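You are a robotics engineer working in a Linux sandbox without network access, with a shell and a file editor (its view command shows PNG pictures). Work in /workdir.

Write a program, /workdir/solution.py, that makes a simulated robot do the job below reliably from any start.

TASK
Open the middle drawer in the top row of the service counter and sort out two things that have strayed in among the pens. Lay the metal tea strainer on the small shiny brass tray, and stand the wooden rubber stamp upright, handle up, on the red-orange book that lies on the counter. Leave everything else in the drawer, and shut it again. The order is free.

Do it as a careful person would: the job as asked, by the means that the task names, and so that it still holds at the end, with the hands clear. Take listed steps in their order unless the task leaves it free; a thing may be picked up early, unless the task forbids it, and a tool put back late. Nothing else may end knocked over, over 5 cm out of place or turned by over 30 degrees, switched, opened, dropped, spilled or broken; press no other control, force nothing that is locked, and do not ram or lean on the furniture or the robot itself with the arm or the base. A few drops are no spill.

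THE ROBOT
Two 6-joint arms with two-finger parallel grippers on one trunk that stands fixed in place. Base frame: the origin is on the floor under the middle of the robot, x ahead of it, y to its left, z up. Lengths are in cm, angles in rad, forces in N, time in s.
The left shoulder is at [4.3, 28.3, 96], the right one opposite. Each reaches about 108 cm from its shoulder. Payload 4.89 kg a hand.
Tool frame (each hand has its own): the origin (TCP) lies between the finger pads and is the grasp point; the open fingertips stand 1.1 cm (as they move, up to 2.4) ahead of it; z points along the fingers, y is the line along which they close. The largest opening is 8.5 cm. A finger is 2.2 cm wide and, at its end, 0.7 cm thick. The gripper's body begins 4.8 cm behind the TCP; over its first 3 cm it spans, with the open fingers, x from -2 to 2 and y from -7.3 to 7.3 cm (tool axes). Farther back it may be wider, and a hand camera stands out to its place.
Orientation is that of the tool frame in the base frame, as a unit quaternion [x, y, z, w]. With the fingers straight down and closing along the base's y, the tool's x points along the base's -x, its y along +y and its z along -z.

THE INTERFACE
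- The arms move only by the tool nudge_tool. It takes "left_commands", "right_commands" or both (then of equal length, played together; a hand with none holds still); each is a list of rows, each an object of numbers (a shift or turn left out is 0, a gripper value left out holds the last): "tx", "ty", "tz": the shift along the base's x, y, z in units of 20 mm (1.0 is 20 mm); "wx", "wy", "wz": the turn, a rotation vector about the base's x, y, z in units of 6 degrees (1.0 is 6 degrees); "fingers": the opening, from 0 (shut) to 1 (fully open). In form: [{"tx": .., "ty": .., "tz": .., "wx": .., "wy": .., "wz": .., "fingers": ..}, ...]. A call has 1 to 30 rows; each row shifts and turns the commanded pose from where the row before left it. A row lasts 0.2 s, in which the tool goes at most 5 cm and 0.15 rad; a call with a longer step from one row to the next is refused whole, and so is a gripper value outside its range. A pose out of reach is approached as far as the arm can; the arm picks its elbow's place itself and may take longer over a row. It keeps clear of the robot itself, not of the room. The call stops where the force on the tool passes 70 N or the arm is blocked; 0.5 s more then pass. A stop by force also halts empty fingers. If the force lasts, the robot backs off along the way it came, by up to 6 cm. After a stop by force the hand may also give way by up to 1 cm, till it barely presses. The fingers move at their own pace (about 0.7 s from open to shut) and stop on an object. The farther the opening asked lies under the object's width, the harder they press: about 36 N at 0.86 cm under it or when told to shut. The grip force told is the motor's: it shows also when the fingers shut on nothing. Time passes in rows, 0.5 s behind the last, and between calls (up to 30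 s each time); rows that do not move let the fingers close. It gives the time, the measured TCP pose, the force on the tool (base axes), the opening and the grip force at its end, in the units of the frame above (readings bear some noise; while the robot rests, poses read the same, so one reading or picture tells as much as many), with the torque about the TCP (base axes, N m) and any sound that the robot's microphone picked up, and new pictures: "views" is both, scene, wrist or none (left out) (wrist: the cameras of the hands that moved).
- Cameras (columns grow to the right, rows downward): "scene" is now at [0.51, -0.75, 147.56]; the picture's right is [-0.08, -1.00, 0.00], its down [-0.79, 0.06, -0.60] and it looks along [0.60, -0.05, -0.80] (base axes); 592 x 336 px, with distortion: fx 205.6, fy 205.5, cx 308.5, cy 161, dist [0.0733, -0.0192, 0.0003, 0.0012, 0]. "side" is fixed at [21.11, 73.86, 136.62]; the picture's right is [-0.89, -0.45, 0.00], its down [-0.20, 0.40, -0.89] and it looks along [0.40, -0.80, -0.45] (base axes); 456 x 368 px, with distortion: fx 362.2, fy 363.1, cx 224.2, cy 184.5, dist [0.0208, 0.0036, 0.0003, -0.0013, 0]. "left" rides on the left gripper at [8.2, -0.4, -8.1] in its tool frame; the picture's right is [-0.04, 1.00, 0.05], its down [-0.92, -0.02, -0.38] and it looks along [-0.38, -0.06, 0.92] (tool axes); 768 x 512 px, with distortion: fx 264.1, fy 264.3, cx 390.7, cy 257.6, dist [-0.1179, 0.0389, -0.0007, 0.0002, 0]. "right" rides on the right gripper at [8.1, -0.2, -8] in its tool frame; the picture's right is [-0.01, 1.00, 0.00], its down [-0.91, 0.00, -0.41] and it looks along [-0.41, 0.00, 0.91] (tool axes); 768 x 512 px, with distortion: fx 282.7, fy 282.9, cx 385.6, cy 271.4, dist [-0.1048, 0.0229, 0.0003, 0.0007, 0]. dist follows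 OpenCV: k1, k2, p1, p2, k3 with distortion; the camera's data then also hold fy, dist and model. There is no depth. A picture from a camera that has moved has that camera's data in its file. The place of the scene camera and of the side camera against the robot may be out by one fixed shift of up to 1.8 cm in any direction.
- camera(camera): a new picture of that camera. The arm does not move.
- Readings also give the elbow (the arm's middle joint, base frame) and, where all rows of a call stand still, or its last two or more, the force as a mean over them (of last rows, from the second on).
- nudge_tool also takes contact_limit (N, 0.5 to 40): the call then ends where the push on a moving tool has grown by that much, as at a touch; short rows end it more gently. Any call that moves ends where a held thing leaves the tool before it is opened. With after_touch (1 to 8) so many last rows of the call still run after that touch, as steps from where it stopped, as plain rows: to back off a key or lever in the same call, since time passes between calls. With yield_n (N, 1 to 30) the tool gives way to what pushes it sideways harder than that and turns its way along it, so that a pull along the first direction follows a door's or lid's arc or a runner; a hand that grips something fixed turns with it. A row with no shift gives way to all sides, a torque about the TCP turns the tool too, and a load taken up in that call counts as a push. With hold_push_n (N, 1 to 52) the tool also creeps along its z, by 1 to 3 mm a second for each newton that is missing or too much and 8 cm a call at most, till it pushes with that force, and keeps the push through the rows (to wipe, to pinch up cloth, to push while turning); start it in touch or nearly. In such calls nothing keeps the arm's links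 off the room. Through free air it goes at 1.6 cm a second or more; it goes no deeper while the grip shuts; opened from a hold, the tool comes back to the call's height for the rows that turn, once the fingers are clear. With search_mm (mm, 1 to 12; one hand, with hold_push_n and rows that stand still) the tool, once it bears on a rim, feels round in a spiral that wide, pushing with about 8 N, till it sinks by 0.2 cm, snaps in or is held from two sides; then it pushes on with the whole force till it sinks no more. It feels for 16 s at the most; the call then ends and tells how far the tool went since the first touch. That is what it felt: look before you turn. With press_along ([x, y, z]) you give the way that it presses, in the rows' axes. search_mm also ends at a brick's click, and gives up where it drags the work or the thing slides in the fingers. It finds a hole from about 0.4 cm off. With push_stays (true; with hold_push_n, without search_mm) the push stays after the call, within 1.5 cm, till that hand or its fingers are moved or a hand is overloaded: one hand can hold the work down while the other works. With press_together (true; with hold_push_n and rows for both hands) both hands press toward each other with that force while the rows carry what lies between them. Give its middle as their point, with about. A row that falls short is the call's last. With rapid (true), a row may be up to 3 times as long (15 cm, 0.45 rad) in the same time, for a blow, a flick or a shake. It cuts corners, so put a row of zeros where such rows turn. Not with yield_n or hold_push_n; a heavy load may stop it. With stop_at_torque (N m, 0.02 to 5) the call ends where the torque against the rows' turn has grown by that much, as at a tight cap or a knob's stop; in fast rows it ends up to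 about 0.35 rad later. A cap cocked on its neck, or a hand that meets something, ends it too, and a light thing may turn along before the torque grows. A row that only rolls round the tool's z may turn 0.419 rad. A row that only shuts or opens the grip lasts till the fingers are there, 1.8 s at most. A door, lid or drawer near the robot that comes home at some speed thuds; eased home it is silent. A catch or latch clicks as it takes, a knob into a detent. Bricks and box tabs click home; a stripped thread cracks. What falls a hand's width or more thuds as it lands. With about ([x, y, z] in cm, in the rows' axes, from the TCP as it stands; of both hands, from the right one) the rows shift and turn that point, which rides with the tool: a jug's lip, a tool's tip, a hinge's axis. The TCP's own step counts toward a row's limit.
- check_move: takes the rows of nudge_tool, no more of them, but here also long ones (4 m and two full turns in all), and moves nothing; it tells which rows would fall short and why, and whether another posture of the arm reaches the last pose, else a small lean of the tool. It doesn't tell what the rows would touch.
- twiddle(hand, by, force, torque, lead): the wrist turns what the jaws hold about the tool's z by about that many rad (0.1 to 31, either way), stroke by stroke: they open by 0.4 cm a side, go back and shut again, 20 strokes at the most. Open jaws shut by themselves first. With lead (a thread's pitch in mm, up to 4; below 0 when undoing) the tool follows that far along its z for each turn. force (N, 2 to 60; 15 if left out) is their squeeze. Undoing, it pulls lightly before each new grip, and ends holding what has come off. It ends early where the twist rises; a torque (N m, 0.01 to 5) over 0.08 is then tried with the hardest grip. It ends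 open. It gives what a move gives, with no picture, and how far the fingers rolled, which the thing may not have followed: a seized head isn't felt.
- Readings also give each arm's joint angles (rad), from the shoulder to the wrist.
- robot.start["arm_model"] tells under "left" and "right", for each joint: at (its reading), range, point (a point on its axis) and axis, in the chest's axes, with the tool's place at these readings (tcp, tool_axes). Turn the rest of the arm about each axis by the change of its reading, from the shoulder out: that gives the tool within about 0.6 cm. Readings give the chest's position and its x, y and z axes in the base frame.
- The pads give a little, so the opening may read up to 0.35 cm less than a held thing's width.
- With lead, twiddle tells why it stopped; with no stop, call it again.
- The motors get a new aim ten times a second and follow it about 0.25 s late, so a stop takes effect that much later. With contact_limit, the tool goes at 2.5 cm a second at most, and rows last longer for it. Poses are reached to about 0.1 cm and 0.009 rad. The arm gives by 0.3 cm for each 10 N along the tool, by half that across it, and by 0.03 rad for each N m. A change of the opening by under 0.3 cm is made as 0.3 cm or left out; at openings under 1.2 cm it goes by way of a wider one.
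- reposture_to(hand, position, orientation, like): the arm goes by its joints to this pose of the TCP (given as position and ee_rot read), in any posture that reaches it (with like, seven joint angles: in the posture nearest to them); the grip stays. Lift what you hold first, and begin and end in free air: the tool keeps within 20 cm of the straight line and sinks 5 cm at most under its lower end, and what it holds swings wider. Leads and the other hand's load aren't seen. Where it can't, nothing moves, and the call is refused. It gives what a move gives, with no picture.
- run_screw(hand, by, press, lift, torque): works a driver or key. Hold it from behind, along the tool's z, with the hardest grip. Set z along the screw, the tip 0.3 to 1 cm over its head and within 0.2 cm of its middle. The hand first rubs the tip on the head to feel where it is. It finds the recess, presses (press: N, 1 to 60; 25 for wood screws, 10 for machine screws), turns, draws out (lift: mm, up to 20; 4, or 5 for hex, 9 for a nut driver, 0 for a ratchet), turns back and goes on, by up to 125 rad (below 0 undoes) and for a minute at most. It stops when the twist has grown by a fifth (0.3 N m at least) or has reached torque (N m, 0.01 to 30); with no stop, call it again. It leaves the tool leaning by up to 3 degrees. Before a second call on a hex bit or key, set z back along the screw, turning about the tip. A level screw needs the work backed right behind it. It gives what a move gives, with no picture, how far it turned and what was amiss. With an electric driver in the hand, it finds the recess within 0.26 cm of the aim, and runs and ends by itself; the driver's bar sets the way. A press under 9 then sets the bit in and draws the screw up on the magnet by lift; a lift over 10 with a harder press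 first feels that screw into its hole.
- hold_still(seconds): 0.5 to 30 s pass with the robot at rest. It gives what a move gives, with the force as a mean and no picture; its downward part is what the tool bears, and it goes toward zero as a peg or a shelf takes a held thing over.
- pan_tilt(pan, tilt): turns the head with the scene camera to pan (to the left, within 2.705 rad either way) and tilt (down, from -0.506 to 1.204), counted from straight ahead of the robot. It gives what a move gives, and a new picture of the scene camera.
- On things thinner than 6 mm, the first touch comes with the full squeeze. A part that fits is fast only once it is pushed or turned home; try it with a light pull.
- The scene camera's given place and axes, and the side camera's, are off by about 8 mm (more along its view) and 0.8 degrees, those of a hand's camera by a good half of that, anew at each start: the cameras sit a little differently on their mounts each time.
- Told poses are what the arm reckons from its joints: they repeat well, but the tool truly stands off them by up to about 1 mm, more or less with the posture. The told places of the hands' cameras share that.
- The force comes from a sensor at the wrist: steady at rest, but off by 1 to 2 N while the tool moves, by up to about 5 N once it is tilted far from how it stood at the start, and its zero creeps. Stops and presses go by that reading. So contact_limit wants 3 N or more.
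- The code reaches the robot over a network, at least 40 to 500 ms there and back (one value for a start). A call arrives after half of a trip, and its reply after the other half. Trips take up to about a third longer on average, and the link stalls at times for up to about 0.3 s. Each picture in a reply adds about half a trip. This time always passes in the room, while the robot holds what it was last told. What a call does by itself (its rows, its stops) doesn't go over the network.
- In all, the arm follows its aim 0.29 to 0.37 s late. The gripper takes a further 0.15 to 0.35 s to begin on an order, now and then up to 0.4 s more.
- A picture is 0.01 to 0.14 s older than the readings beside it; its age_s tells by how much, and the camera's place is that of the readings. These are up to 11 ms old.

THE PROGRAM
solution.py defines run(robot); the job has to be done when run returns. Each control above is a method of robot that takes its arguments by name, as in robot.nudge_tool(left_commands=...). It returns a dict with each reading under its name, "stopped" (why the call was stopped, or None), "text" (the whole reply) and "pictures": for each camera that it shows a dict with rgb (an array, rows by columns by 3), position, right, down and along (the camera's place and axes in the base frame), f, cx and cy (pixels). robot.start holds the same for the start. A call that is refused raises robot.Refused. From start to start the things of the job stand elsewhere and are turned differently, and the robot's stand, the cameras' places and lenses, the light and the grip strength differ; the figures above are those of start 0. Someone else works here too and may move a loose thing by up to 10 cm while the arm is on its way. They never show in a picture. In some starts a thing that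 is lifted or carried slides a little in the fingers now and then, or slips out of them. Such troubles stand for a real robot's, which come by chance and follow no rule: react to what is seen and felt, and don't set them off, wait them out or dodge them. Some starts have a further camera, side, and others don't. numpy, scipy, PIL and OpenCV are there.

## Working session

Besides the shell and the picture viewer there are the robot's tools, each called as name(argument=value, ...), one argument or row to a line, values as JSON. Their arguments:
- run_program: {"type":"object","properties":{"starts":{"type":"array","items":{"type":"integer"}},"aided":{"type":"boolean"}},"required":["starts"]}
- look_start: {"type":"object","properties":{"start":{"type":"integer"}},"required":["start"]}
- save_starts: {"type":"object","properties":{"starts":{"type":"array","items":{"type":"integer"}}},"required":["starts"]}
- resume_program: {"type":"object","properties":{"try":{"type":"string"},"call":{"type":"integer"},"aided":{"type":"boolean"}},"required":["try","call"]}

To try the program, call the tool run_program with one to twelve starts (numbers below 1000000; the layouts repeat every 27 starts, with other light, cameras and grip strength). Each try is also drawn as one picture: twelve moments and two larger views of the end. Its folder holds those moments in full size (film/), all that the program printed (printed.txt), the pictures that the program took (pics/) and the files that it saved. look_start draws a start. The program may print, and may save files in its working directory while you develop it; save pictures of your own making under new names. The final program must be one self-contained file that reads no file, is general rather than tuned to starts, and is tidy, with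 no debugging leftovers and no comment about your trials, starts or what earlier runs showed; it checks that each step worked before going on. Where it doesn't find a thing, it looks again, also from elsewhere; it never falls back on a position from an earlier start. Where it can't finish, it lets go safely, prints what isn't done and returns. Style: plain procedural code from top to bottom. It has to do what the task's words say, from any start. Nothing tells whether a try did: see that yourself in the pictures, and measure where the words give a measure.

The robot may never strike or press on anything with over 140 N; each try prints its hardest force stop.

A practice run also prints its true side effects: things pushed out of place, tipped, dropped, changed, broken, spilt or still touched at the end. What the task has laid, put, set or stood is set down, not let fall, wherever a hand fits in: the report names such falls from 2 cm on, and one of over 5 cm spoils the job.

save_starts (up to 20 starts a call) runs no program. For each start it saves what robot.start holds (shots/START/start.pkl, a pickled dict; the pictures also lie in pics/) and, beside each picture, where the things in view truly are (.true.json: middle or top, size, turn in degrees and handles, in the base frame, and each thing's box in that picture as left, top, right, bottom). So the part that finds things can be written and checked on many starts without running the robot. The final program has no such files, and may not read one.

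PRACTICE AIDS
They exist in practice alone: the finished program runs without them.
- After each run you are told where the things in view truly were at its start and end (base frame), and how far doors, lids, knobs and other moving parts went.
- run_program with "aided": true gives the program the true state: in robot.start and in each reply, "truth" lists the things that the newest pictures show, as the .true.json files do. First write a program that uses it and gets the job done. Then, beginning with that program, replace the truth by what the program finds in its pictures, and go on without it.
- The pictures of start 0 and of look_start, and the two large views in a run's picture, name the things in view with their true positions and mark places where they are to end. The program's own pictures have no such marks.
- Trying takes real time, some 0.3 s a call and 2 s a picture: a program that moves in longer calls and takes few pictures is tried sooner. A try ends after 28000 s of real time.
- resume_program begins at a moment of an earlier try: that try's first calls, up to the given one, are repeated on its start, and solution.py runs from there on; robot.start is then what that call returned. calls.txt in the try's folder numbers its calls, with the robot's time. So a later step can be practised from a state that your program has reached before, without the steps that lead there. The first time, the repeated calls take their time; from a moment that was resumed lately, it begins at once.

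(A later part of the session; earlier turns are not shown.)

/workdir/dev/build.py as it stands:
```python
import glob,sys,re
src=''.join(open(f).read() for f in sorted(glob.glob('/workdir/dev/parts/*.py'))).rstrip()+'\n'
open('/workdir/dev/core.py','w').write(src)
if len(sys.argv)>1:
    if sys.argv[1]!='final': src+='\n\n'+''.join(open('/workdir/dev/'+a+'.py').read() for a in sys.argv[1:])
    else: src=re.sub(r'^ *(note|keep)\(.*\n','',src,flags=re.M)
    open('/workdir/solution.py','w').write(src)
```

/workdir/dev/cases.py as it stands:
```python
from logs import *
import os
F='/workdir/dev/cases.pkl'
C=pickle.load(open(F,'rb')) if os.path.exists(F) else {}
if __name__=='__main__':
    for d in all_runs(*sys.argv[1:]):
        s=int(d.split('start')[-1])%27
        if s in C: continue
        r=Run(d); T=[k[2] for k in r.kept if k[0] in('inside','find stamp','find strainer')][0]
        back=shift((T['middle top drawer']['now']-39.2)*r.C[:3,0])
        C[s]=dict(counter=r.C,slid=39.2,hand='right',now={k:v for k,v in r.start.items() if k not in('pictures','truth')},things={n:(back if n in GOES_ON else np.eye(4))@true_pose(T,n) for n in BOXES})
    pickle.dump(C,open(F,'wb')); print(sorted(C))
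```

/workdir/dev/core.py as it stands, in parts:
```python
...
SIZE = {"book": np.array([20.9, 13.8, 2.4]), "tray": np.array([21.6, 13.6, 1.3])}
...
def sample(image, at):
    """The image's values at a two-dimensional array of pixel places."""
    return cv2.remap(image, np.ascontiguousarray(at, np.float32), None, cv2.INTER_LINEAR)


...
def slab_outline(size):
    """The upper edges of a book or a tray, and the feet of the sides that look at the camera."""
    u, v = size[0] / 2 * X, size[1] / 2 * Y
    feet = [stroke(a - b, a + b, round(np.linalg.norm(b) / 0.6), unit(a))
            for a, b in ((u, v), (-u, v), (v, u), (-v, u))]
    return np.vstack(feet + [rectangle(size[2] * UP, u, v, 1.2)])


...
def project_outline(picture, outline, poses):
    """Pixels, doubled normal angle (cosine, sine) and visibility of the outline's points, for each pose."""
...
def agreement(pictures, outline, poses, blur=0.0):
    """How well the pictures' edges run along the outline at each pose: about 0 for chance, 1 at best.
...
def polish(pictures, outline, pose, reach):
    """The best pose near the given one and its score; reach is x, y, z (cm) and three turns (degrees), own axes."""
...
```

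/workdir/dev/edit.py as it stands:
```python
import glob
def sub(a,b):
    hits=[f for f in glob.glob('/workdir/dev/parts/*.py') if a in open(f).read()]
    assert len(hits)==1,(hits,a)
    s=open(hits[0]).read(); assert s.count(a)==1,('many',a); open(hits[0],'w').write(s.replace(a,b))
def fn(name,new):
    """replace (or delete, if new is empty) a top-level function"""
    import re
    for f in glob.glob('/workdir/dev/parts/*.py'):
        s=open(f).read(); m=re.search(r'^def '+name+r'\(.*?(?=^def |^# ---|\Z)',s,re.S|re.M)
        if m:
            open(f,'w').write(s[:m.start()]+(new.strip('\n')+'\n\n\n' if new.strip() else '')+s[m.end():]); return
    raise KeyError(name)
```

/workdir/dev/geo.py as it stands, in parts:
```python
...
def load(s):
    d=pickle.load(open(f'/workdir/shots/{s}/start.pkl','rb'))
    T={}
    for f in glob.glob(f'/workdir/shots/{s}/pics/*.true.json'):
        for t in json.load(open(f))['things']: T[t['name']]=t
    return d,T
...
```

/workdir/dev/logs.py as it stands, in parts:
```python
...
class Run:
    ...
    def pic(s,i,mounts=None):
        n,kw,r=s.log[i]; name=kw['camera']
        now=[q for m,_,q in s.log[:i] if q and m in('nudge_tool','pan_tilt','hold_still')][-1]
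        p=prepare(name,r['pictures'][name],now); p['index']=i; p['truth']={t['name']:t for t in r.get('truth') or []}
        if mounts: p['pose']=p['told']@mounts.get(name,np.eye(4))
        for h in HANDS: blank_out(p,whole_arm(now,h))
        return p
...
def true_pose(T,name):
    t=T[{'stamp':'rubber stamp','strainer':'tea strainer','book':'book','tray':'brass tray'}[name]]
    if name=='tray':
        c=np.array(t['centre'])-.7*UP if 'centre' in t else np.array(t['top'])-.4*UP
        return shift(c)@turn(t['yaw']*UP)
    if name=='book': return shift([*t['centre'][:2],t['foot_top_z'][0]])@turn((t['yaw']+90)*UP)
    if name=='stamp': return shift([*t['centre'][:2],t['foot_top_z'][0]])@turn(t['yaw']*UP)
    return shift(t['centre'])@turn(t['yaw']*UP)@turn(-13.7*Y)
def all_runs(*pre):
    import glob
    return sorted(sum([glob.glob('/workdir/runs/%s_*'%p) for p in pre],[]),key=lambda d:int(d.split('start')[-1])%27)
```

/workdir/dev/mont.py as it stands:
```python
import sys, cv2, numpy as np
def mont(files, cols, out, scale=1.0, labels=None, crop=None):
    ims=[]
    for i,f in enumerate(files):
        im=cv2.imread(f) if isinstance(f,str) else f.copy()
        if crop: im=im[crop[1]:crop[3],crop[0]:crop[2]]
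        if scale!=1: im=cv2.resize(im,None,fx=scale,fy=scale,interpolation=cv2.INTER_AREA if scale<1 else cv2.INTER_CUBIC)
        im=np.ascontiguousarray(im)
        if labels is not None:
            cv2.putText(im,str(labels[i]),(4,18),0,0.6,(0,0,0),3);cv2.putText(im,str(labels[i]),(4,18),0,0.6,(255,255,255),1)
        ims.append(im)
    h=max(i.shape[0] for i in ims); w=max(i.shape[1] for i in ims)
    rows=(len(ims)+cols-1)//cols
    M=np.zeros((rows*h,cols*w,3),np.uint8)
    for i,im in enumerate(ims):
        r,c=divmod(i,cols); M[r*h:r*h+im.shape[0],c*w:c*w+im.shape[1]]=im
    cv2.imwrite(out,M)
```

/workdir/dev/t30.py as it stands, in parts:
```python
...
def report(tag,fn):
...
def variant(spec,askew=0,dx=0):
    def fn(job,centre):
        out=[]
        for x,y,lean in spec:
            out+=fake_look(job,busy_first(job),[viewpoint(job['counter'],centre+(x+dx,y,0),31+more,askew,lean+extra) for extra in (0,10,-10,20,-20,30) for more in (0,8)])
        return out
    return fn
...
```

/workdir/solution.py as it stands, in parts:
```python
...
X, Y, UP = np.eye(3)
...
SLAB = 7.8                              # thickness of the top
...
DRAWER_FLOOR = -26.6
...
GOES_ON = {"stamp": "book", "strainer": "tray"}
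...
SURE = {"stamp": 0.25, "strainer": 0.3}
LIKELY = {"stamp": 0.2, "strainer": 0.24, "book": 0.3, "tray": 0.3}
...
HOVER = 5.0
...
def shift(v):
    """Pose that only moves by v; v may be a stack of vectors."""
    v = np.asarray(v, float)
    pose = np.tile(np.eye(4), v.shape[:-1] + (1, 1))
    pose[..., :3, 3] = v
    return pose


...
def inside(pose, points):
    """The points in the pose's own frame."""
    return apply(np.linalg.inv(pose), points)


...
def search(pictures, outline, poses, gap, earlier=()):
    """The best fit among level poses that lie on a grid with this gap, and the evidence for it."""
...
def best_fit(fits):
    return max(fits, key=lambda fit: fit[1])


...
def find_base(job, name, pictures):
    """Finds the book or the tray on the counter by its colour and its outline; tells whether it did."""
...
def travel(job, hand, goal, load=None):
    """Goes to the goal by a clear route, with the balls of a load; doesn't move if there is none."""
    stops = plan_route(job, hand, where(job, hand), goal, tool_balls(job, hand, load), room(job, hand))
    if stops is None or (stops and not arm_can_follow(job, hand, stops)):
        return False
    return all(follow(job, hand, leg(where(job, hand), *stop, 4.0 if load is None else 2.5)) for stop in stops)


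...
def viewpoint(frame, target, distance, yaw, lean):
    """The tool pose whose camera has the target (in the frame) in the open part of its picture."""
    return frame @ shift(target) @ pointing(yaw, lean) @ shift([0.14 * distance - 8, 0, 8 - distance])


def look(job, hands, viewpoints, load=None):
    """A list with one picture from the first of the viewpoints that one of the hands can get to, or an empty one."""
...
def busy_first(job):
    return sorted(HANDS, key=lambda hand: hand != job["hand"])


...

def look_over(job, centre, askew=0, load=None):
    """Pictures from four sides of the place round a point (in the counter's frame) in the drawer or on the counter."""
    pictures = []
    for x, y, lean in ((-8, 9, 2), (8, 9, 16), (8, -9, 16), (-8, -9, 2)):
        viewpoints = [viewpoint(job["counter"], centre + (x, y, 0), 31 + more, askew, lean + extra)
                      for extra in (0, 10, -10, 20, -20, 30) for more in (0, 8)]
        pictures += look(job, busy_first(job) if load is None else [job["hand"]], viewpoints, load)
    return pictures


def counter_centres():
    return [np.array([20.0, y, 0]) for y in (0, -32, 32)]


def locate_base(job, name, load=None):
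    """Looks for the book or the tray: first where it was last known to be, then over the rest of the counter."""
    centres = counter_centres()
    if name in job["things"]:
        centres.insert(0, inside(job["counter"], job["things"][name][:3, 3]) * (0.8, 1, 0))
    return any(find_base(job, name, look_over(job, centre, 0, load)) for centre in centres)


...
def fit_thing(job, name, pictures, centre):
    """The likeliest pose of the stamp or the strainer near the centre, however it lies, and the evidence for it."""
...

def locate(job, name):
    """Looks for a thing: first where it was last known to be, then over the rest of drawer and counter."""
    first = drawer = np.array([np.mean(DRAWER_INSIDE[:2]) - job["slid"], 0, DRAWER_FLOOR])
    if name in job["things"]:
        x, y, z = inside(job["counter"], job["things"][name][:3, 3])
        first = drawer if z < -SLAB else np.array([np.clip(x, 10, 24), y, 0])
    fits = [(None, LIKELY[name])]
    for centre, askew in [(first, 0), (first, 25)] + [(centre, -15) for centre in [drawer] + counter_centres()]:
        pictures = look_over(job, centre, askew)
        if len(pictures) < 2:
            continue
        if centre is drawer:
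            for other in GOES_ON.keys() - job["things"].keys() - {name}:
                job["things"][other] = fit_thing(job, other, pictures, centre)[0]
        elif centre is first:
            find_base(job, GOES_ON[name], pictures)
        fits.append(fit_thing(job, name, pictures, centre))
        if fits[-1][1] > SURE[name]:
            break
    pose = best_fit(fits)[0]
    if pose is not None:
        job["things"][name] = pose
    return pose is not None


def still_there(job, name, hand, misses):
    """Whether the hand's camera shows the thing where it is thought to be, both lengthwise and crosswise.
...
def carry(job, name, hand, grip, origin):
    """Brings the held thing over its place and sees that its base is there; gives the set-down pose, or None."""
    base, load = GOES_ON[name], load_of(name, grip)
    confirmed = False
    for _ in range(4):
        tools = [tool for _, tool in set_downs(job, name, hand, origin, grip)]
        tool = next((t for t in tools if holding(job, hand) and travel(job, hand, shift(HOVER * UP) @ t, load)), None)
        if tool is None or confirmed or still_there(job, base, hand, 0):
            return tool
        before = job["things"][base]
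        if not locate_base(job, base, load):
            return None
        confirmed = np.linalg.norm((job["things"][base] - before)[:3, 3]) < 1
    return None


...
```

```bash
cd /workdir/dev && cat > t31.py <<'E'
from t30 import *
S=lambda a,b,la,lb,y=9:((a,y,la),(b,y,lb),(b,-y,lb),(a,-y,la))
report('1st',variant(S(-11,5,-2,14),0,-5))
report('2nd',variant(S(-11,5,-2,14),25,-12))
report('2nd b',variant(S(-11,5,-2,14),60,-8))
report('3rd',variant(S(-11,5,-2,14),-15,3))
E
python3 t31.py
```

```text
1st views Counter({4: 54})
  f 250 mean [2.4 4.  4.  4.  4.  3.8 3.5 3.2 3.  2.7] %<1.5 [0 0 0 0 0 0 0 0 0 0]
  f 275 mean [2.  2.4 4.  4.  4.  3.8 3.5 3.2 3.  2.7] %<1.5 [0 0 0 0 0 0 0 0 0 0]
  f 350 mean [1.9 2.  2.  3.5 3.9 3.8 3.5 3.2 3.  2.8] %<1.5 [0 0 0 0 0 0 0 0 0 0]
  f 410 mean [1.8 1.9 1.9 2.4 3.8 3.7 3.6 3.2 3.1 2.8] %<1.5 [28  0  0  0  0  0  0  0  0  0]
2nd views Counter({4: 54})
  f 250 mean [3.2 3.9 3.9 3.7 3.4 3.4 3.3 3.  2.5 2.1] %<1.5 [ 0  0  0  0  0  0  0  0 14 29]
  f 275 mean [2.9 3.6 3.8 3.7 3.4 3.4 3.3 3.  2.5 2.1] %<1.5 [ 0  0  0  0  0  0  0  0 16 29]
  f 350 mean [2.2 3.1 3.4 3.4 3.3 3.3 3.3 3.1 2.6 2.1] %<1.5 [13  0  0  0  0  0  0  0 14 29]
  f 410 mean [1.8 2.8 3.1 3.3 3.2 3.2 3.1 2.9 2.4 2.1] %<1.5 [28 13 13  0  0  0  0  0 14 29]
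2nd b views Counter({4: 54})
  f 250 mean [3.4 3.2 3.3 3.6 3.6 3.4 3.3 3.4 3.5 3.4] %<1.5 [0 0 0 0 0 0 0 0 0 0]
  f 275 mean [2.9 2.8 3.1 3.3 3.4 3.2 3.1 3.4 3.3 3.2] %<1.5 [14 14  0  0  0  0  0  0  0  0]
  f 350 mean [2.4 2.4 2.7 2.9 3.  2.9 2.8 3.  2.9 2.8] %<1.5 [29 15 14 14  0  0  0  0  0  0]
  f 410 mean [2.2 2.1 2.5 2.8 2.9 2.7 2.6 2.8 2.7 2.5] %<1.5 [29 29 15 14 14  0  0  0 14 14]
3rd views Counter({4: 54})
  f 250 mean [2.  2.2 2.8 3.4 3.9 4.  3.9 3.6 3.4 3.3] %<1.5 [0 0 0 0 0 0 0 0 0 0]
  f 275 mean [1.5 1.9 2.2 2.8 3.5 3.9 3.9 3.7 3.5 3.3] %<1.5 [43 14  0  0  0  0  0  0  0  0]
  f 350 mean [0.5 1.1 1.7 2.  2.5 3.3 3.7 3.6 3.5 3.3] %<1.5 [100  71  29   0   0   0   0   0   0   0]
  f 410 mean [0.1 0.7 1.4 1.9 2.1 2.7 3.4 3.5 3.3 3.2] %<1.5 [100 100  57  14  14   0   0   0   0   0]
```

```bash
cd /workdir/dev && cat > t32.py <<'E'
from logs import *
rng=np.random.default_rng(0); out=[]
for d in all_runs('011','012','013','014'):
    r=Run(d)
    for tag,st,T,m,idx in r.kept:
        if tag in('still book','still tray'):
            name=tag[6:]; p=r.pic(idx[0],m); P=st['things'][name]
            if np.linalg.norm((P-true_pose(T,name))[:2,3])>1: continue
            out.append((d[-11:],name,{k:p[k] if k!='edges' else p[k].astype(np.float16) for k in('edges','free','pose','f','centre')},P))
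pickle.dump(out,open('base_checks.pkl','wb'))
for d,name,p,P in out:
    p['edges']=p['edges'].astype(np.float32)
    o=slab_outline(SIZE[name]); place,sc=polish([p],o,P,(.4,.4,0,0,0,2)); L=np.abs(o[:,3])>.7
    at,_,_,sh=project_outline(p,o,place[None]); v=(sample(p['free'],at)*sh)[0]
    s=[agreement([p],o[q],place[None])[0] for q in(L,~L)]
    if min(s)<0.45: print(d,name,'all %.2f'%sc,np.round(s,2),'seen',[(int(v[q].sum()),int(sh[0][q].sum())) for q in(L,~L)])
    del p['edges']
print(len(out))
E
python3 t32.py
```

```text
013_start32 book all 0.46 [0.47 0.45] seen [(34, 34), (22, 24)]
/012_start6 book all 0.72 [0.84 0.22] seen [(31, 34), (12, 36)]
013_start34 tray all 0.77 [0.8  0.28] seen [(34, 36), (9, 33)]
/014_start7 book all 0.47 [0.33 0.58] seen [(8, 34), (14, 36)]
/014_start7 book all 0.38 [0.17 0.64] seen [(8, 34), (12, 24)]
/012_start8 book all 0.59 [0.63 0.31] seen [(32, 34), (14, 36)]
013_start35 book all 0.57 [0.66 0.24] seen [(29, 34), (12, 36)]
014_start12 book all 0.70 [0.73 0.45] seen [(37, 51), (16, 36)]
014_start12 book all 0.68 [0.71 0.44] seen [(37, 51), (16, 35)]
011_start15 book all 0.66 [0.74 0.36] seen [(29, 34), (16, 36)]
011_start16 book all 0.62 [0.72 0.21] seen [(30, 34), (12, 36)]
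011_start16 tray all 0.51 [0.5  0.21] seen [(34, 36), (7, 33)]
013_start43 book all 0.68 [0.78 0.36] seen [(33, 34), (17, 36)]
013_start43 tray all 0.50 [0.46 0.34] seen [(35, 36), (12, 33)]
011_start18 book all 0.63 [0.74 0.41] seen [(34, 34), (18, 24)]
81
```

```bash
cd /workdir/dev && cat > t31.py <<'E'
from t30 import *
S=lambda a,b,la,lb,y=9:((a,y,la),(b,y,lb),(b,-y,lb),(a,-y,la))
report('1st',variant(S(-8,6,0,14),0,-7))
report('2nd',variant(S(-8,6,0,14),25,-14))
report('3rd',variant(S(-8,6,0,14),-15,2))
E
python3 t31.py; python3 - <<'E'
from edit import *
fn('look_over','''
def look_over(job, centre, askew=0, load=None):
    """Pictures from four sides of a point in the counter's frame; from farther aside if a load is in the way."""
    aside = 9 if load is None else 17
    pictures = []
    for x, y, lean in ((-8, aside, 0), (6, aside, 14), (6, -aside, 14), (-8, -aside, 0)):
        viewpoints = [viewpoint(job["counter"], centre + (x, y, 0), 31 + more, askew, lean + extra)
                      for extra in (0, 10, -10, 20, -20, 30) for more in (0, 8)]
        pictures += look(job, busy_first(job) if load is None else [job["hand"]], viewpoints, load)
    return pictures
''')
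fn('locate','''
def locate(job, name):
    """Looks for a thing: first where it was last known to be, then over the rest of drawer and counter."""
    views = [(np.array([depth - job["slid"], 0, DRAWER_FLOOR]), askew) for depth, askew in ((20, 0), (29, 25), (13, -15))]
    if name in job["things"]:
        x, y, z = inside(job["counter"], job["things"][name][:3, 3])
        if z > -SLAB:
            views[:0] = [(np.array([np.clip(x, 10, 24) - nearer, y, 0]), askew) for nearer, askew in ((0, 0), (5, 25))]
    fits = [(None, LIKELY[name])]
    for centre, askew in views + [(centre, -15) for centre in counter_centres()]:
        pictures = look_over(job, centre, askew)
        if len(pictures) < 2:
            continue
        if centre[2] < 0:
            for other in GOES_ON.keys() - job["things"].keys() - {name}:
                job["things"][other] = fit_thing(job, other, pictures, centre)[0]
        elif centre is views[0][0]:
            find_base(job, GOES_ON[name], pictures)
        fits.append(fit_thing(job, name, pictures, centre))
        if fits[-1][1] > SURE[name]:
            break
    pose = best_fit(fits)[0]
    if pose is not None:
        job["things"][name] = pose
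    return pose is not None
''')
sub('''    views = [(np.array([depth - job["slid"], 0, DRAWER_FLOOR]), askew) for depth, askew in ((20, 0), (29, 25), (13, -15))]
''','''    views = [(np.array([depth - job["slid"], 0, DRAWER_FLOOR]), askew)
             for depth, askew in ((20, 0), (29, 25), (13, -15))]
''')
sub('''    return [np.array([20.0, y, 0]) for y in (0, -32, 32)]''','''    return [np.array([17.0, y, 0]) for y in (0, -32, 32)]''')
sub('''        before = job["things"][base]
        if not locate_base(job, base, load):
            return None
        confirmed = np.linalg.norm((job["things"][base] - before)[:3, 3]) < 1
''','''        before = job["things"][base]
        seen_from_higher = travel(job, hand, shift(3 * HOVER * UP) @ tool, load) and still_there(job, base, hand, 0)
        if not (seen_from_higher or locate_base(job, base, load)):
            return None
        confirmed = np.linalg.norm((job["things"][base] - before)[:3, 3]) < 1
''')
E
cd /workdir; python3 - <<'E'
import glob,json,numpy as np,re
R={}
for f in glob.glob('runs/*/pics/000_left.json')+glob.glob('runs/*/pics/000_right.json')+glob.glob('shots/*/pics/000_right.json')+glob.glob('shots/*/pics/000_left.json'):
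    j=json.load(open(f)); tilt=np.degrees(np.arctan2(j['along'][0],-j['along'][2]))
    R[(int(re.search(r'(\d+)/pics',f).group(1)),f[-10:-5])]=(round(tilt-np.degrees(np.arctan(j['cy']/j['f']))),j['f'])
print(sorted(R.items(),key=lambda x:-x[1][0])[:14])
E
cp solution.py dev/solution_v15.py; python3 dev/build.py debug; cat dev/brief.sh
```

```text
1st views Counter({4: 54})
  f 250 mean [2.4 4.  4.  4.  4.  3.9 3.6 3.4 3.2 2.9] %<1.5 [0 0 0 0 0 0 0 0 0 0]
  f 275 mean [2.  2.4 4.  4.  4.  3.9 3.6 3.3 3.2 2.9] %<1.5 [0 0 0 0 0 0 0 0 0 0]
  f 350 mean [1.9 2.  2.4 3.8 4.  4.  3.6 3.4 3.2 2.9] %<1.5 [0 0 0 0 0 0 0 0 0 0]
  f 410 mean [1.5 1.9 1.9 2.6 3.8 3.9 3.6 3.4 3.2 2.9] %<1.5 [28  0  0  0  0  0  0  0  0  0]
2nd views Counter({4: 54})
  f 250 mean [3.3 3.9 3.9 3.8 3.5 3.4 3.4 3.  2.7 2.3] %<1.5 [ 0  0  0  0  0  0  0  2 15 29]
  f 275 mean [3.  3.7 3.9 3.8 3.5 3.4 3.3 3.  2.6 2.3] %<1.5 [ 0  0  0  0  0  0  0  2 16 28]
  f 350 mean [2.4 3.2 3.5 3.6 3.4 3.3 3.3 3.  2.7 2.3] %<1.5 [14  0  0  0  0  0  0  2 15 29]
  f 410 mean [1.9 2.9 3.3 3.3 3.2 3.2 3.1 2.8 2.5 2.2] %<1.5 [28 14  0  0  0  0  0  2 14 29]
3rd views Counter({4: 54})
  f 250 mean [1.8 2.2 2.8 3.4 3.9 4.  4.  3.8 3.6 3.4] %<1.5 [14  0  0  0  0  0  0  0  0  0]
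  f 275 mean [1.2 1.7 2.2 2.8 3.5 3.9 4.  3.8 3.6 3.4] %<1.5 [57 29  0  0  0  0  0  0  0  0]
  f 350 mean [0.2 0.8 1.5 1.9 2.5 3.3 3.8 3.8 3.5 3.4] %<1.5 [100  86  43  14   0   0   0   0   0   0]
  f 410 mean [0.  0.3 1.1 1.7 2.  2.7 3.5 3.7 3.5 3.3] %<1.5 [100 100  71  29  14  14   0   0   0   0]
[((702518, 'right'), (-6, 350.8)), ((27, '_left'), (-7, 345.5)), ((122, '_left'), (-8, 353.7)), ((116, '_left'), (-8, 313.8)), ((128, 'right'), (-8, 326.6)), ((1, '_left'), (-9, 297.3)), ((132, '_left'), (-10, 314.9)), ((17, 'right'), (-10, 314.2)), ((16, '_left'), (-11, 323.4)), ((129, '_left'), (-11, 292.8)), ((33, '_left'), (-11, 284.1)), ((120, '_left'), (-11, 346.5)), ((119, '_left'), (-11, 330.3)), ((30, 'right'), (-11, 336.7))]
#!/bin/bash
for d in /workdir/runs/$1_*; do echo -n "${d##*_}: "; grep -a "NOTE.*\(still\|plan\|no route\|fit \)\|slip\|done\|CRASH\|cpu\|REFUSED\|HOOK\|left the\|Error" $d/printed.txt | sed 's/NOTE [0-9]* //; s/TRUE.*//; s/<[^>]*>//g; s/([^)]*)//; s/strainer/R/; s/stamp/S/; s/  */ /g' | cut -c1-60| awk '{printf "%s|", $0} END {print ""}' | cut -c1-${2:-400}; done
```

run_program(
  starts=[702518,27,122,116,128,1,124,129,120,119,133,132],
  aided=true,
)

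```text
start 702518: the program ran to its end; ended at 315 s after 191 calls; force stops 0; side effects: none; picture: runs/018_start702518/film.png
truly, at the start (base frame, cm): middle top drawer middle [77.4, -4.9, 61.8], slid to 7.16 (shut 0.0, open 40.0); rubber stamp middle [66.8, -0.5, 62.0], turned 23.0 degrees; book middle [91.2, 13.7, 85.8], turned -103.0 degrees; tea strainer middle [84.4, -16.3, 60.4], turned 8.0 degrees; brass tray top [81.3, -11.4, 85.1], turned 156.0 degrees; brass tray middle [81.3, -11.4, 85.4], turned 156.0 degrees
truly, at the end (base frame, cm): middle top drawer middle [84.5, -4.9, 61.8], slid to 0.0 (shut 0.0, open 40.0); rubber stamp middle [91.3, 13.7, 91.2], turned 136.0 degrees; book middle [91.2, 13.7, 85.8], turned -91.0 degrees; tea strainer middle [81.2, -11.1, 87.4], turned -24.0 degrees; brass tray top [81.3, -11.4, 85.1], turned 156.0 degrees
truly, parts that move: middle top drawer slides from 0 (shut) to 400 (open) mm: 71.6 at the start, -0 to 394.6 on the way, 0 at the end; cover of slow sundays turns from 0 (shut) to 178 (open) degrees: -0 at the start, -0 to -0 on the way, -0 at the end; middle second drawer slides from 0 (shut) to 400 (open) mm: 59.5 at the start, 59.5 to 59.5 on the way, 59.5 at the end; towel warmer door turns from 0 (shut) to 110 (open) degrees: 0 at the start, 0 to 0 on the way, 0 at the end; towel warmer switch turns from 0 (shut) to 44 (open) degrees: 0 at the start, 0 to 0 on the way, 0 at the end; ink pad lid turns from 0 (shut) to 120 (open) degrees: -0 at the start, -0 to -0 on the way, -0 at the end; right top drawer slides from 0 (shut) to 400 (open) mm: 0 at the start, 0 to 0 on the way, 0 at the end

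start 27: the program ran to its end; ended at 327 s after 185 calls; force stops 0; side effects: none; picture: runs/018_start27/film.png
truly, at the start (base frame, cm): middle top drawer middle [90.3, 0.8, 61.7], slid to 0.0 (shut 0.0, open 40.0); book middle [97.3, 17.7, 85.8], turned -81.0 degrees; brass tray top [97.1, -18.6, 85.0], turned -47.0 degrees
truly, at the end (base frame, cm): middle top drawer middle [90.3, 0.8, 61.7], slid to 0.0 (shut 0.0, open 40.0); rubber stamp middle [97.2, 17.6, 91.1], turned -141.0 degrees; book middle [97.3, 17.7, 85.8], turned -91.0 degrees; tea strainer middle [96.9, -18.5, 87.4], turned 153.0 degrees; brass tray top [97.1, -18.6, 85.0], turned -47.0 degrees
truly, parts that move: middle top drawer slides from 0 (shut) to 400 (open) mm: 0 at the start, 0 to 394 on the way, 0 at the end; cover of slow sundays turns from 0 (shut) to 178 (open) degrees: -0 at the start, -0 to -0 on the way, -0 at the end; middle second drawer slides from 0 (shut) to 400 (open) mm: 0 at the start, 0 to 0 on the way, 0 at the end; left top drawer slides from 0 (shut) to 400 (open) mm: 43.6 at the start, 43.6 to 43.6 on the way, 43.6 at the end; towel warmer door turns from 0 (shut) to 110 (open) degrees: 0 at the start, 0 to 0 on the way, 0 at the end; towel warmer switch turns from 0 (shut) to 44 (open) degrees: 0 at the start, 0 to 0 on the way, 0 at the end; ink pad lid turns from 0 (shut) to 120 (open) degrees: -0 at the start, -0 to -0 on the way, -0 at the end

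start 122: the program ran to its end; ended at 304 s after 181 calls; force stops 0; side effects: none; picture: runs/018_start122/film.png
truly, at the start (base frame, cm): middle top drawer middle [78.7, 9.0, 61.3], slid to 7.73 (shut 0.0, open 40.0); rubber stamp middle [83.4, 16.7, 61.5], turned -140.0 degrees; book middle [93.4, 27.7, 85.4], turned -78.0 degrees; tea strainer middle [85.2, -1.2, 60.0], turned -177.0 degrees; brass tray top [80.3, -8.6, 84.6], turned 6.0 degrees; brass tray middle [80.3, -8.6, 84.9], turned 6.0 degrees
truly, at the end (base frame, cm): middle top drawer middle [86.4, 9.7, 61.3], slid to -0.0 (shut 0.0, open 40.0); rubber stamp middle [93.6, 27.6, 90.7], turned -137.0 degrees; book middle [93.4, 27.7, 85.4], turned -71.0 degrees; tea strainer middle [80.0, -8.7, 87.0], turned -173.0 degrees; brass tray top [80.3, -8.6, 84.6], turned 6.0 degrees
truly, parts that move: middle top drawer slides from 0 (shut) to 400 (open) mm: 77.3 at the start, -0 to 391.4 on the way, -0 at the end; cover of slow sundays turns from 0 (shut) to 178 (open) degrees: -0 at the start, -0 to -0 on the way, -0 at the end; middle second drawer slides from 0 (shut) to 400 (open) mm: 0 at the start, 0 to 0 on the way, 0 at the end; towel warmer door turns from 0 (shut) to 110 (open) degrees: 0 at the start, 0 to 0 on the way, 0 at the end; towel warmer switch turns from 0 (shut) to 44 (open) degrees: 0 at the start, 0 to 0 on the way, 0 at the end; ink pad lid turns from 0 (shut) to 120 (open) degrees: -0 at the start, -0 to -0 on the way, -0 at the end; right top drawer slides from 0 (shut) to 400 (open) mm: 0 at the start, 0 to 0 on the way, 0 at the end; left top drawer slides from 0 (shut) to 400 (open) mm: 0 at the start, 0 to 0 on the way, 0 at the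 end

start 116: the program ran to its end; ended at 329 s after 192 calls; force stops 0; side effects: none; picture: runs/018_start116/film.png
truly, at the start (base frame, cm): middle top drawer middle [93.0, -42.1, 61.3], slid to 5.95 (shut 0.0, open 40.0); book middle [108.2, -22.3, 85.3], turned -96.0 degrees; brass tray top [96.2, -79.8, 84.6], turned 152.0 degrees
truly, at the end (base frame, cm): middle top drawer middle [98.9, -42.1, 61.3], slid to 0.0 (shut 0.0, open 40.0); rubber stamp middle [108.3, -22.3, 90.7], turned 143.0 degrees; book middle [108.2, -22.3, 85.3], turned -82.0 degrees; tea strainer middle [96.5, -79.8, 87.0], turned 154.0 degrees; brass tray top [96.2, -79.8, 84.6], turned 152.0 degrees
truly, parts that move: middle top drawer slides from 0 (shut) to 400 (open) mm: 59.5 at the start, -0 to 394.1 on the way, 0 at the end; middle second drawer slides from 0 (shut) to 400 (open) mm: 0 at the start, 0 to 0 on the way, 0 at the end; cover of slow sundays turns from 0 (shut) to 178 (open) degrees: -0 at the start, -0 to -0 on the way, -0 at the end; towel warmer door turns from 0 (shut) to 110 (open) degrees: 0 at the start, 0 to 0 on the way, 0 at the end; lamp button slides from 0 (shut) to 2 (open) mm: -0 at the start, -0 to -0 on the way, -0 at the end; towel warmer switch turns from 0 (shut) to 44 (open) degrees: 0 at the start, 0 to 0 on the way, 0 at the end; right top drawer slides from 0 (shut) to 400 (open) mm: 0 at the start, 0 to 0 on the way, 0 at the end; left top drawer slides from 0 (shut) to 400 (open) mm: 0 at the start, 0 to 0 on the way, 0 at the end

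start 128: the program ran to its end; ended at 295 s after 186 calls; force stops 0; side effects: none; picture: runs/018_start128/film.png
truly, at the start (base frame, cm): middle top drawer middle [88.2, -6.8, 61.8], slid to 0.0 (shut 0.0, open 40.0); book middle [95.7, 11.2, 85.8], turned -71.0 degrees; brass tray top [86.2, -29.5, 85.0], turned 19.0 degrees
truly, at the end (base frame, cm): middle top drawer middle [88.2, -6.8, 61.8], slid to 0.0 (shut 0.0, open 40.0); rubber stamp middle [95.9, 11.4, 91.1], turned -10.0 degrees; book middle [95.7, 11.2, 85.8], turned -48.0 degrees; tea strainer middle [86.2, -29.4, 87.4], turned 20.0 degrees; brass tray top [86.2, -29.5, 85.0], turned 19.0 degrees
truly, parts that move: middle top drawer slides from 0 (shut) to 400 (open) mm: 0 at the start, 0 to 394.2 on the way, 0 at the end; cover of slow sundays turns from 0 (shut) to 178 (open) degrees: -0 at the start, -0 to -0 on the way, -0 at the end; middle second drawer slides from 0 (shut) to 400 (open) mm: 0 at the start, 0 to 0 on the way, 0 at the end; towel warmer door turns from 0 (shut) to 110 (open) degrees: 0 at the start, 0 to 0 on the way, 0 at the end; lamp button slides from 0 (shut) to 2 (open) mm: -0 at the start, -0 to -0 on the way, -0 at the end; towel warmer switch turns from 0 (shut) to 44 (open) degrees: 0 at the start, 0 to 0 on the way, 0 at the end; right top drawer slides from 0 (shut) to 400 (open) mm: 0 at the start, 0 to 0 on the way, 0 at the end

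start 1: the program ran to its end; ended at 387 s after 194 calls; force stops 0; side effects: none; picture: runs/018_start1/film.png
truly, at the start (base frame, cm): middle top drawer middle [80.3, -12.1, 61.7], slid to 0.0 (shut 0.0, open 40.0); book middle [89.0, 5.8, 85.7], turned -110.0 degrees; brass tray top [79.5, -30.4, 85.0], turned 37.0 degrees; brass tray middle [79.5, -30.4, 85.3], turned 37.0 degrees; cover of slow sundays middle [89.0, 5.7, 87.0], turned to -0.0 degrees (shut 0.0, open 178.0)
truly, at the end (base frame, cm): middle top drawer middle [80.3, -12.1, 61.7], slid to 0.0 (shut 0.0, open 40.0); rubber stamp middle [89.2, 6.0, 91.1], turned -39.0 degrees; book middle [89.0, 5.8, 85.7], turned -97.0 degrees; tea strainer middle [79.7, -29.9, 87.4], turned -137.0 degrees; brass tray top [79.5, -30.4, 85.0], turned 37.0 degrees
truly, parts that move: middle top drawer slides from 0 (shut) to 400 (open) mm: 0 at the start, 0 to 394.7 on the way, 0 at the end; cover of slow sundays turns from 0 (shut) to 178 (open) degrees: -0 at the start, -0 to -0 on the way, -0 at the end; middle second drawer slides from 0 (shut) to 400 (open) mm: 0 at the start, 0 to 0 on the way, 0 at the end; left top drawer slides from 0 (shut) to 400 (open) mm: 45.4 at the start, 45.4 to 45.4 on the way, 45.4 at the end; towel warmer door turns from 0 (shut) to 110 (open) degrees: 0 at the start, 0 to 0 on the way, 0 at the end; towel warmer switch turns from 0 (shut) to 44 (open) degrees: 0 at the start, 0 to 0 on the way, 0 at the end; ink pad lid turns from 0 (shut) to 120 (open) degrees: -0 at the start, -0 to -0 on the way, -0 at the end; right top drawer slides from 0 (shut) to 400 (open) mm: 0 at the start, 0 to 0 on the way, 0 at the end

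start 124: the program ran to its end; ended at 366 s after 201 calls; force stops 0; side effects: none; picture: runs/018_start124/film.png
truly, at the start (base frame, cm): middle top drawer middle [82.2, 1.6, 61.9], slid to 0.0 (shut 0.0, open 40.0); book middle [87.7, 20.5, 85.9], turned -99.0 degrees; brass tray top [90.6, -3.2, 85.2], turned -48.0 degrees; cover of slow sundays middle [87.7, 20.4, 87.2], turned to -0.0 degrees (shut 0.0, open 178.0); cap middle [63.8, 35.2, 65.9], turned -87.0 degrees; scent bottle middle [71.8, 35.7, 62.3], turned -87.0 degrees; scent bottle middle [63.8, 35.2, 62.3], turned -87.0 degrees
truly, at the end (base frame, cm): middle top drawer middle [82.2, 1.6, 61.9], slid to 0.0 (shut 0.0, open 40.0); rubber stamp middle [87.9, 20.6, 91.3], turned -38.0 degrees; book middle [87.7, 20.5, 85.9], turned -77.0 degrees; tea strainer middle [90.9, -3.4, 87.5], turned 133.0 degrees; brass tray top [90.6, -3.2, 85.2], turned -48.0 degrees
truly, parts that move: middle top drawer slides from 0 (shut) to 400 (open) mm: 0 at the start, 0 to 392 on the way, 0 at the end; cover of slow sundays turns from 0 (shut) to 178 (open) degrees: -0 at the start, -0 to -0 on the way, -0 at the end; towel warmer door turns from 0 (shut) to 110 (open) degrees: 0 at the start, 0 to 0 on the way, 0 at the end; middle second drawer slides from 0 (shut) to 400 (open) mm: 0 at the start, 0 to 0 on the way, 0 at the end; right top drawer slides from 0 (shut) to 400 (open) mm: 61.3 at the start, 61.3 to 61.3 on the way, 61.3 at the end; ink pad lid turns from 0 (shut) to 120 (open) degrees: -0 at the start, -0 to -0 on the way, -0 at the end; left top drawer slides from 0 (shut) to 400 (open) mm: 76 at the start, 76 to 76 on the way, 76 at the end

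start 129: the program ran to its end; ended at 332 s after 188 calls; force stops 0; side effects: none; picture: runs/018_start129/film.png
truly, at the start (base frame, cm): middle top drawer middle [80.6, 6.6, 62.6], slid to 2.87 (shut 0.0, open 40.0); book middle [91.1, 29.2, 86.6], turned -75.0 degrees; brass tray top [94.2, -2.4, 85.9], turned -43.0 degrees
truly, at the end (base frame, cm): middle top drawer middle [83.4, 6.9, 62.6], slid to 0.0 (shut 0.0, open 40.0); rubber stamp middle [91.3, 29.1, 92.0], turned 73.0 degrees; book middle [91.1, 29.2, 86.6], turned -63.0 degrees; tea strainer middle [94.2, -2.4, 88.2], turned 137.0 degrees; brass tray top [94.2, -2.4, 85.9], turned -43.0 degrees
truly, parts that move: middle top drawer slides from 0 (shut) to 400 (open) mm: 28.7 at the start, -0 to 395.5 on the way, 0 at the end; cover of slow sundays turns from 0 (shut) to 178 (open) degrees: -0 at the start, -0 to -0 on the way, -0 at the end; towel warmer door turns from 0 (shut) to 110 (open) degrees: 0 at the start, 0 to 0 on the way, 0 at the end; middle second drawer slides from 0 (shut) to 400 (open) mm: 0 at the start, 0 to 0 on the way, 0 at the end; left top drawer slides from 0 (shut) to 400 (open) mm: 51.3 at the start, 51.3 to 51.3 on the way, 51.3 at the end; lamp button slides from 0 (shut) to 2 (open) mm: -0 at the start, -0 to -0 on the way, -0 at the end; ink pad lid turns from 0 (shut) to 120 (open) degrees: -0 at the start, -0 to -0 on the way, -0 at the end; towel warmer switch turns from 0 (shut) to 44 (open) degrees: 0 at the start, 0 to 0 on the way, 0 at the end

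start 120: the program ran to its end; ended at 284 s after 188 calls; force stops 0; side effects: none; picture: runs/018_start120/film.png
truly, at the start (base frame, cm): middle top drawer middle [85.3, 4.1, 61.3], slid to 0.0 (shut 0.0, open 40.0); book middle [90.0, 23.8, 85.3], turned -70.0 degrees; brass tray top [80.3, -16.2, 84.6], turned -172.0 degrees; cover of slow sundays middle [90.0, 23.6, 86.6], turned to -0.0 degrees (shut 0.0, open 178.0); brass tray middle [80.3, -16.2, 84.9], turned -172.0 degrees
truly, at the end (base frame, cm): middle top drawer middle [85.3, 4.1, 61.3], slid to 0.0 (shut 0.0, open 40.0); rubber stamp middle [90.0, 23.7, 90.7], turned 80.0 degrees; book middle [90.0, 23.8, 85.3], turned -67.0 degrees; tea strainer middle [80.3, -16.2, 87.0], turned -172.0 degrees; brass tray top [80.3, -16.2, 84.6], turned -172.0 degrees
truly, parts that move: middle top drawer slides from 0 (shut) to 400 (open) mm: 0 at the start, 0 to 393.3 on the way, 0 at the end; cover of slow sundays turns from 0 (shut) to 178 (open) degrees: -0 at the start, -0 to -0 on the way, -0 at the end; towel warmer switch turns from 0 (shut) to 44 (open) degrees: 0 at the start, 0 to 0 on the way, 0 at the end; middle second drawer slides from 0 (shut) to 400 (open) mm: 0 at the start, 0 to 0 on the way, 0 at the end; towel warmer door turns from 0 (shut) to 110 (open) degrees: 0 at the start, 0 to 0 on the way, 0 at the end; lamp button slides from 0 (shut) to 2 (open) mm: -0 at the start, -0 to -0 on the way, -0 at the end; ink pad lid turns from 0 (shut) to 120 (open) degrees: -0 at the start, -0 to -0 on the way, -0 at the end; right top drawer slides from 0 (shut) to 400 (open) mm: 0 at the start, 0 to 0 on the way, 0 at the end

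start 119: the program ran to its end; ended at 303 s after 179 calls; force stops 0; side effects: none; picture: runs/018_start119/film.png
truly, at the start (base frame, cm): middle top drawer middle [81.7, -13.9, 62.2], slid to 5.7 (shut 0.0, open 40.0); book middle [98.5, 0.4, 86.2], turned -86.0 degrees; tea strainer middle [78.5, -33.2, 60.9], turned 163.0 degrees; brass tray top [80.3, -45.4, 85.5], turned 170.0 degrees; brass tray middle [80.3, -45.4, 85.8], turned 170.0 degrees
truly, at the end (base frame, cm): middle top drawer middle [87.3, -14.6, 62.2], slid to 0.0 (shut 0.0, open 40.0); rubber stamp middle [98.6, 0.4, 91.6], turned 94.0 degrees; book middle [98.5, 0.4, 86.2], turned -84.0 degrees; tea strainer middle [80.4, -45.5, 87.9], turned 170.0 degrees; brass tray top [80.3, -45.4, 85.5], turned 170.0 degrees
truly, parts that move: middle top drawer slides from 0 (shut) to 400 (open) mm: 57 at the start, -0 to 392.4 on the way, 0 at the end; cover of slow sundays turns from 0 (shut) to 178 (open) degrees: -0 at the start, -0 to -0 on the way, -0 at the end; middle second drawer slides from 0 (shut) to 400 (open) mm: 0 at the start, 0 to 0 on the way, 0 at the end; left top drawer slides from 0 (shut) to 400 (open) mm: 0 at the start, 0 to 0 on the way, 0 at the end; towel warmer door turns from 0 (shut) to 110 (open) degrees: 0 at the start, 0 to 0 on the way, 0 at the end; towel warmer switch turns from 0 (shut) to 44 (open) degrees: 0 at the start, 0 to 0 on the way, 0 at the end; right top drawer slides from 0 (shut) to 400 (open) mm: 57.5 at the start, 57.5 to 57.5 on the way, 57.5 at the end

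start 133: the program ran to its end; ended at 340 s after 189 calls; force stops 0; side effects: none; picture: runs/018_start133/film.png
truly, at the start (base frame, cm): middle top drawer middle [82.3, -10.4, 62.8], slid to 0.0 (shut 0.0, open 40.0); book middle [91.1, 5.5, 86.8], turned -99.0 degrees; brass tray top [88.7, -24.9, 86.0], turned -84.0 degrees; brass tray middle [88.7, -24.9, 86.3], turned -84.0 degrees
truly, at the end (base frame, cm): middle top drawer middle [82.3, -10.4, 62.8], slid to 0.03 (shut 0.0, open 40.0); rubber stamp middle [91.3, 5.4, 92.1], turned 19.0 degrees; book middle [91.1, 5.5, 86.8], turned -81.0 degrees; tea strainer middle [88.6, -24.8, 88.4], turned 99.0 degrees; brass tray top [88.7, -24.9, 86.0], turned -84.0 degrees
truly, parts that move: middle top drawer slides from 0 (shut) to 400 (open) mm: 0 at the start, 0 to 392.5 on the way, 0.3 at the end; cover of slow sundays turns from 0 (shut) to 178 (open) degrees: -0 at the start, -0 to -0 on the way, -0 at the end; lamp button slides from 0 (shut) to 2 (open) mm: -0 at the start, -0 to -0 on the way, -0 at the end; middle second drawer slides from 0 (shut) to 400 (open) mm: 0 at the start, 0 to 0 on the way, 0 at the end; towel warmer door turns from 0 (shut) to 110 (open) degrees: 0 at the start, 0 to 0 on the way, 0 at the end; ink pad lid turns from 0 (shut) to 120 (open) degrees: -0 at the start, -0 to -0 on the way, -0 at the end; left top drawer slides from 0 (shut) to 400 (open) mm: 49.7 at the start, 49.7 to 49.7 on the way, 49.7 at the end

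start 132: the program ran to its end; ended at 336 s after 205 calls; force stops 0; side effects: none; picture: runs/018_start132/film.png
truly, at the start (base frame, cm): middle top drawer middle [85.6, -4.2, 63.0], slid to 0.0 (shut 0.0, open 40.0); book middle [91.7, 14.7, 87.0], turned -94.0 degrees; brass tray top [97.8, -14.2, 86.3], turned 97.0 degrees; cover of slow sundays middle [91.7, 14.5, 88.3], turned to -0.0 degrees (shut 0.0, open 178.0); cap middle [68.2, 29.7, 67.0], turned -88.0 degrees
truly, at the end (base frame, cm): middle top drawer middle [85.6, -4.2, 63.0], slid to 0.01 (shut 0.0, open 40.0); rubber stamp middle [91.6, 14.7, 92.4], turned 117.0 degrees; book middle [91.7, 14.7, 87.0], turned -104.0 degrees; tea strainer middle [97.9, -14.1, 88.6], turned -81.0 degrees; brass tray top [97.8, -14.2, 86.3], turned 97.0 degrees
truly, parts that move: middle top drawer slides from 0 (shut) to 400 (open) mm: 0 at the start, 0 to 393.9 on the way, 0.1 at the end; cover of slow sundays turns from 0 (shut) to 178 (open) degrees: -0 at the start, -0 to -0 on the way, -0 at the end; towel warmer switch turns from 0 (shut) to 44 (open) degrees: 0 at the start, 0 to 0 on the way, 0 at the end; middle second drawer slides from 0 (shut) to 400 (open) mm: 35.2 at the start, 35.2 to 35.2 on the way, 35.2 at the end; left top drawer slides from 0 (shut) to 400 (open) mm: 71.9 at the start, 71.9 to 71.9 on the way, 71.9 at the end; towel warmer door turns from 0 (shut) to 110 (open) degrees: 0 at the start, 0 to 0 on the way, 0 at the end; lamp button slides from 0 (shut) to 2 (open) mm: -0 at the start, -0 to -0 on the way, -0 at the end; ink pad lid turns from 0 (shut) to 120 (open) degrees: -0 at the start, -0 to -0 on the way, -0 at the end
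```

```bash
cd /workdir && dev/brief.sh 018 520
```

```text
start1: fit R 0.42 |fit S 0.36 |plan S left 0.48 2.70 741 88 |still S 0.42 |still S 0.47 |still book 0.37 |fit S 0.33 |fit R 0.42 |plan R right 1.29 6.40 407 29 |still R 0.60 |still R 0.61 |still tray 0.66 |fit R 0.42 |fit S 0.31 |All done.|cpu 23.6|
start116: fit R 0.33 |fit S 0.41 |plan S right 2.00 2.70 153 21 |still S 0.42 |still S 0.40 |still book 0.18 |no route right True |fit S 0.35 |fit R 0.32 |plan R right 1.55 6.40 75 16 |still R 0.48 |still R 0.50 |still tray 0.56 |fit R 0.42 |fit S 0.36 |All done.|cpu 20.3|
start119: fit R 0.38 |fit S 0.37 |plan S right 1.41 2.70 170 26 |still S 0.39 |still S 0.21 |still book 0.47 |fit S 0.35 |fit R 0.36 |plan R right 3.83 6.40 6 6 |still R 0.47 |still R 0.38 |still tray 0.59 |fit R 0.47 |fit S 0.36 |All done.|cpu 20.3|
start120: fit R 0.44 |fit S 0.38 |plan S left 0.33 2.70 492 28 |still S 0.44 |still S 0.40 |still book 0.57 |fit S 0.32 |fit R 0.47 |plan R right 0.21 1.60 612 26 |still R 0.43 |still R 0.48 |still tray 0.61 |fit R 0.43 |fit S 0.31 |All done.|cpu 22.7|
start122: fit R 0.45 |fit S 0.34 |plan S left 0.15 2.70 1219 31 |still S 0.39 |still S 0.30 |still book 0.46 |fit S 0.35 |fit R 0.45 |plan R left 0.26 1.60 747 11 |still R 0.65 |still R 0.46 |still tray 0.67 |fit R 0.47 |fit S 0.32 |All done.|cpu 21.6|
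start124: fit R 0.45 |fit S 0.46 |plan S left 1.00 2.70 380 38 |still S 0.49 |still S 0.40 |still book 0.65 |fit S 0.27 |fit R 0.39 |plan R left 0.73 1.60 443 14 |still R 0.50 |still R 0.50 |still tray 0.15 |still tray 0.28 |fit R 0.33 |fit S 0.28 |All done.|cpu 22.5|
start128: fit R 0.42 |fit S 0.36 |plan S left 0.58 2.70 1208 165 |still S 0.49 |still S 0.37 |still book 0.61 |fit S 0.32 |fit R 0.52 |plan R right 1.72 1.60 375 39 |still R 0.63 |still R 0.65 |still tray 0.56 |fit R 0.47 |fit S 0.38 |All done.|cpu 26.7|
start129: fit R 0.43 |fit S 0.40 |plan S left 0.36 2.70 490 17 |still S 0.56 |still S 0.56 |still book 0.59 |fit S 0.30 |fit R 0.43 |plan R left 0.99 1.60 876 74 |still R 0.51 |still R 0.49 |still tray 0.66 |fit R 0.38 |fit S 0.31 |All done.|cpu 24.0|
start132: fit R 0.46 |fit S 0.37 |plan S left 0.36 2.70 472 53 |still S 0.16 |fit S 0.29 |plan S left 0.27 2.70 485 17 |still S 0.21 |still S 0.24 |still book 0.70 |fit S 0.33 |fit R 0.43 |plan R right 1.89 6.40 576 249 |still R 0.65 |still R 0.65 |still tray 0.58 |fit R 0.42 |fit S 0.37 |All done.|cpu 32.2|
start133: fit R 0.38 |fit S 0.29 |plan S left 0.87 2.70 580 37 |still S 0.50 |still S 0.48 |still book 0.67 |fit S 0.29 |fit R 0.35 |plan R right 0.52 1.60 360 38 |still R 0.53 |still R 0.58 |still tray 0.75 |fit R 0.43 |fit S 0.29 |All done.|cpu 22.1|
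start27: fit R 0.46 |fit S 0.39 |plan S left 1.83 2.70 30 17 |still S 0.35 |still S 0.30 |still book 0.40 |fit S 0.35 |fit R 0.46 |plan R right 1.29 1.60 757 151 |still R 0.48 |still R 0.49 |still tray 0.63 |fit R 0.42 |fit S 0.34 |All done.|cpu 24.2|
start702518: fit R 0.48 |fit S 0.31 |plan S left 0.60 2.70 675 30 |still S 0.39 |still S 0.28 |still book 0.53 |fit S 0.33 |fit R 0.45 |plan R right 0.32 1.60 548 13 |still R 0.65 |still R 0.56 |still tray 0.18 |still tray 0.78 |fit R 0.42 |fit S 0.33 |All done.|cpu 21.7|
```

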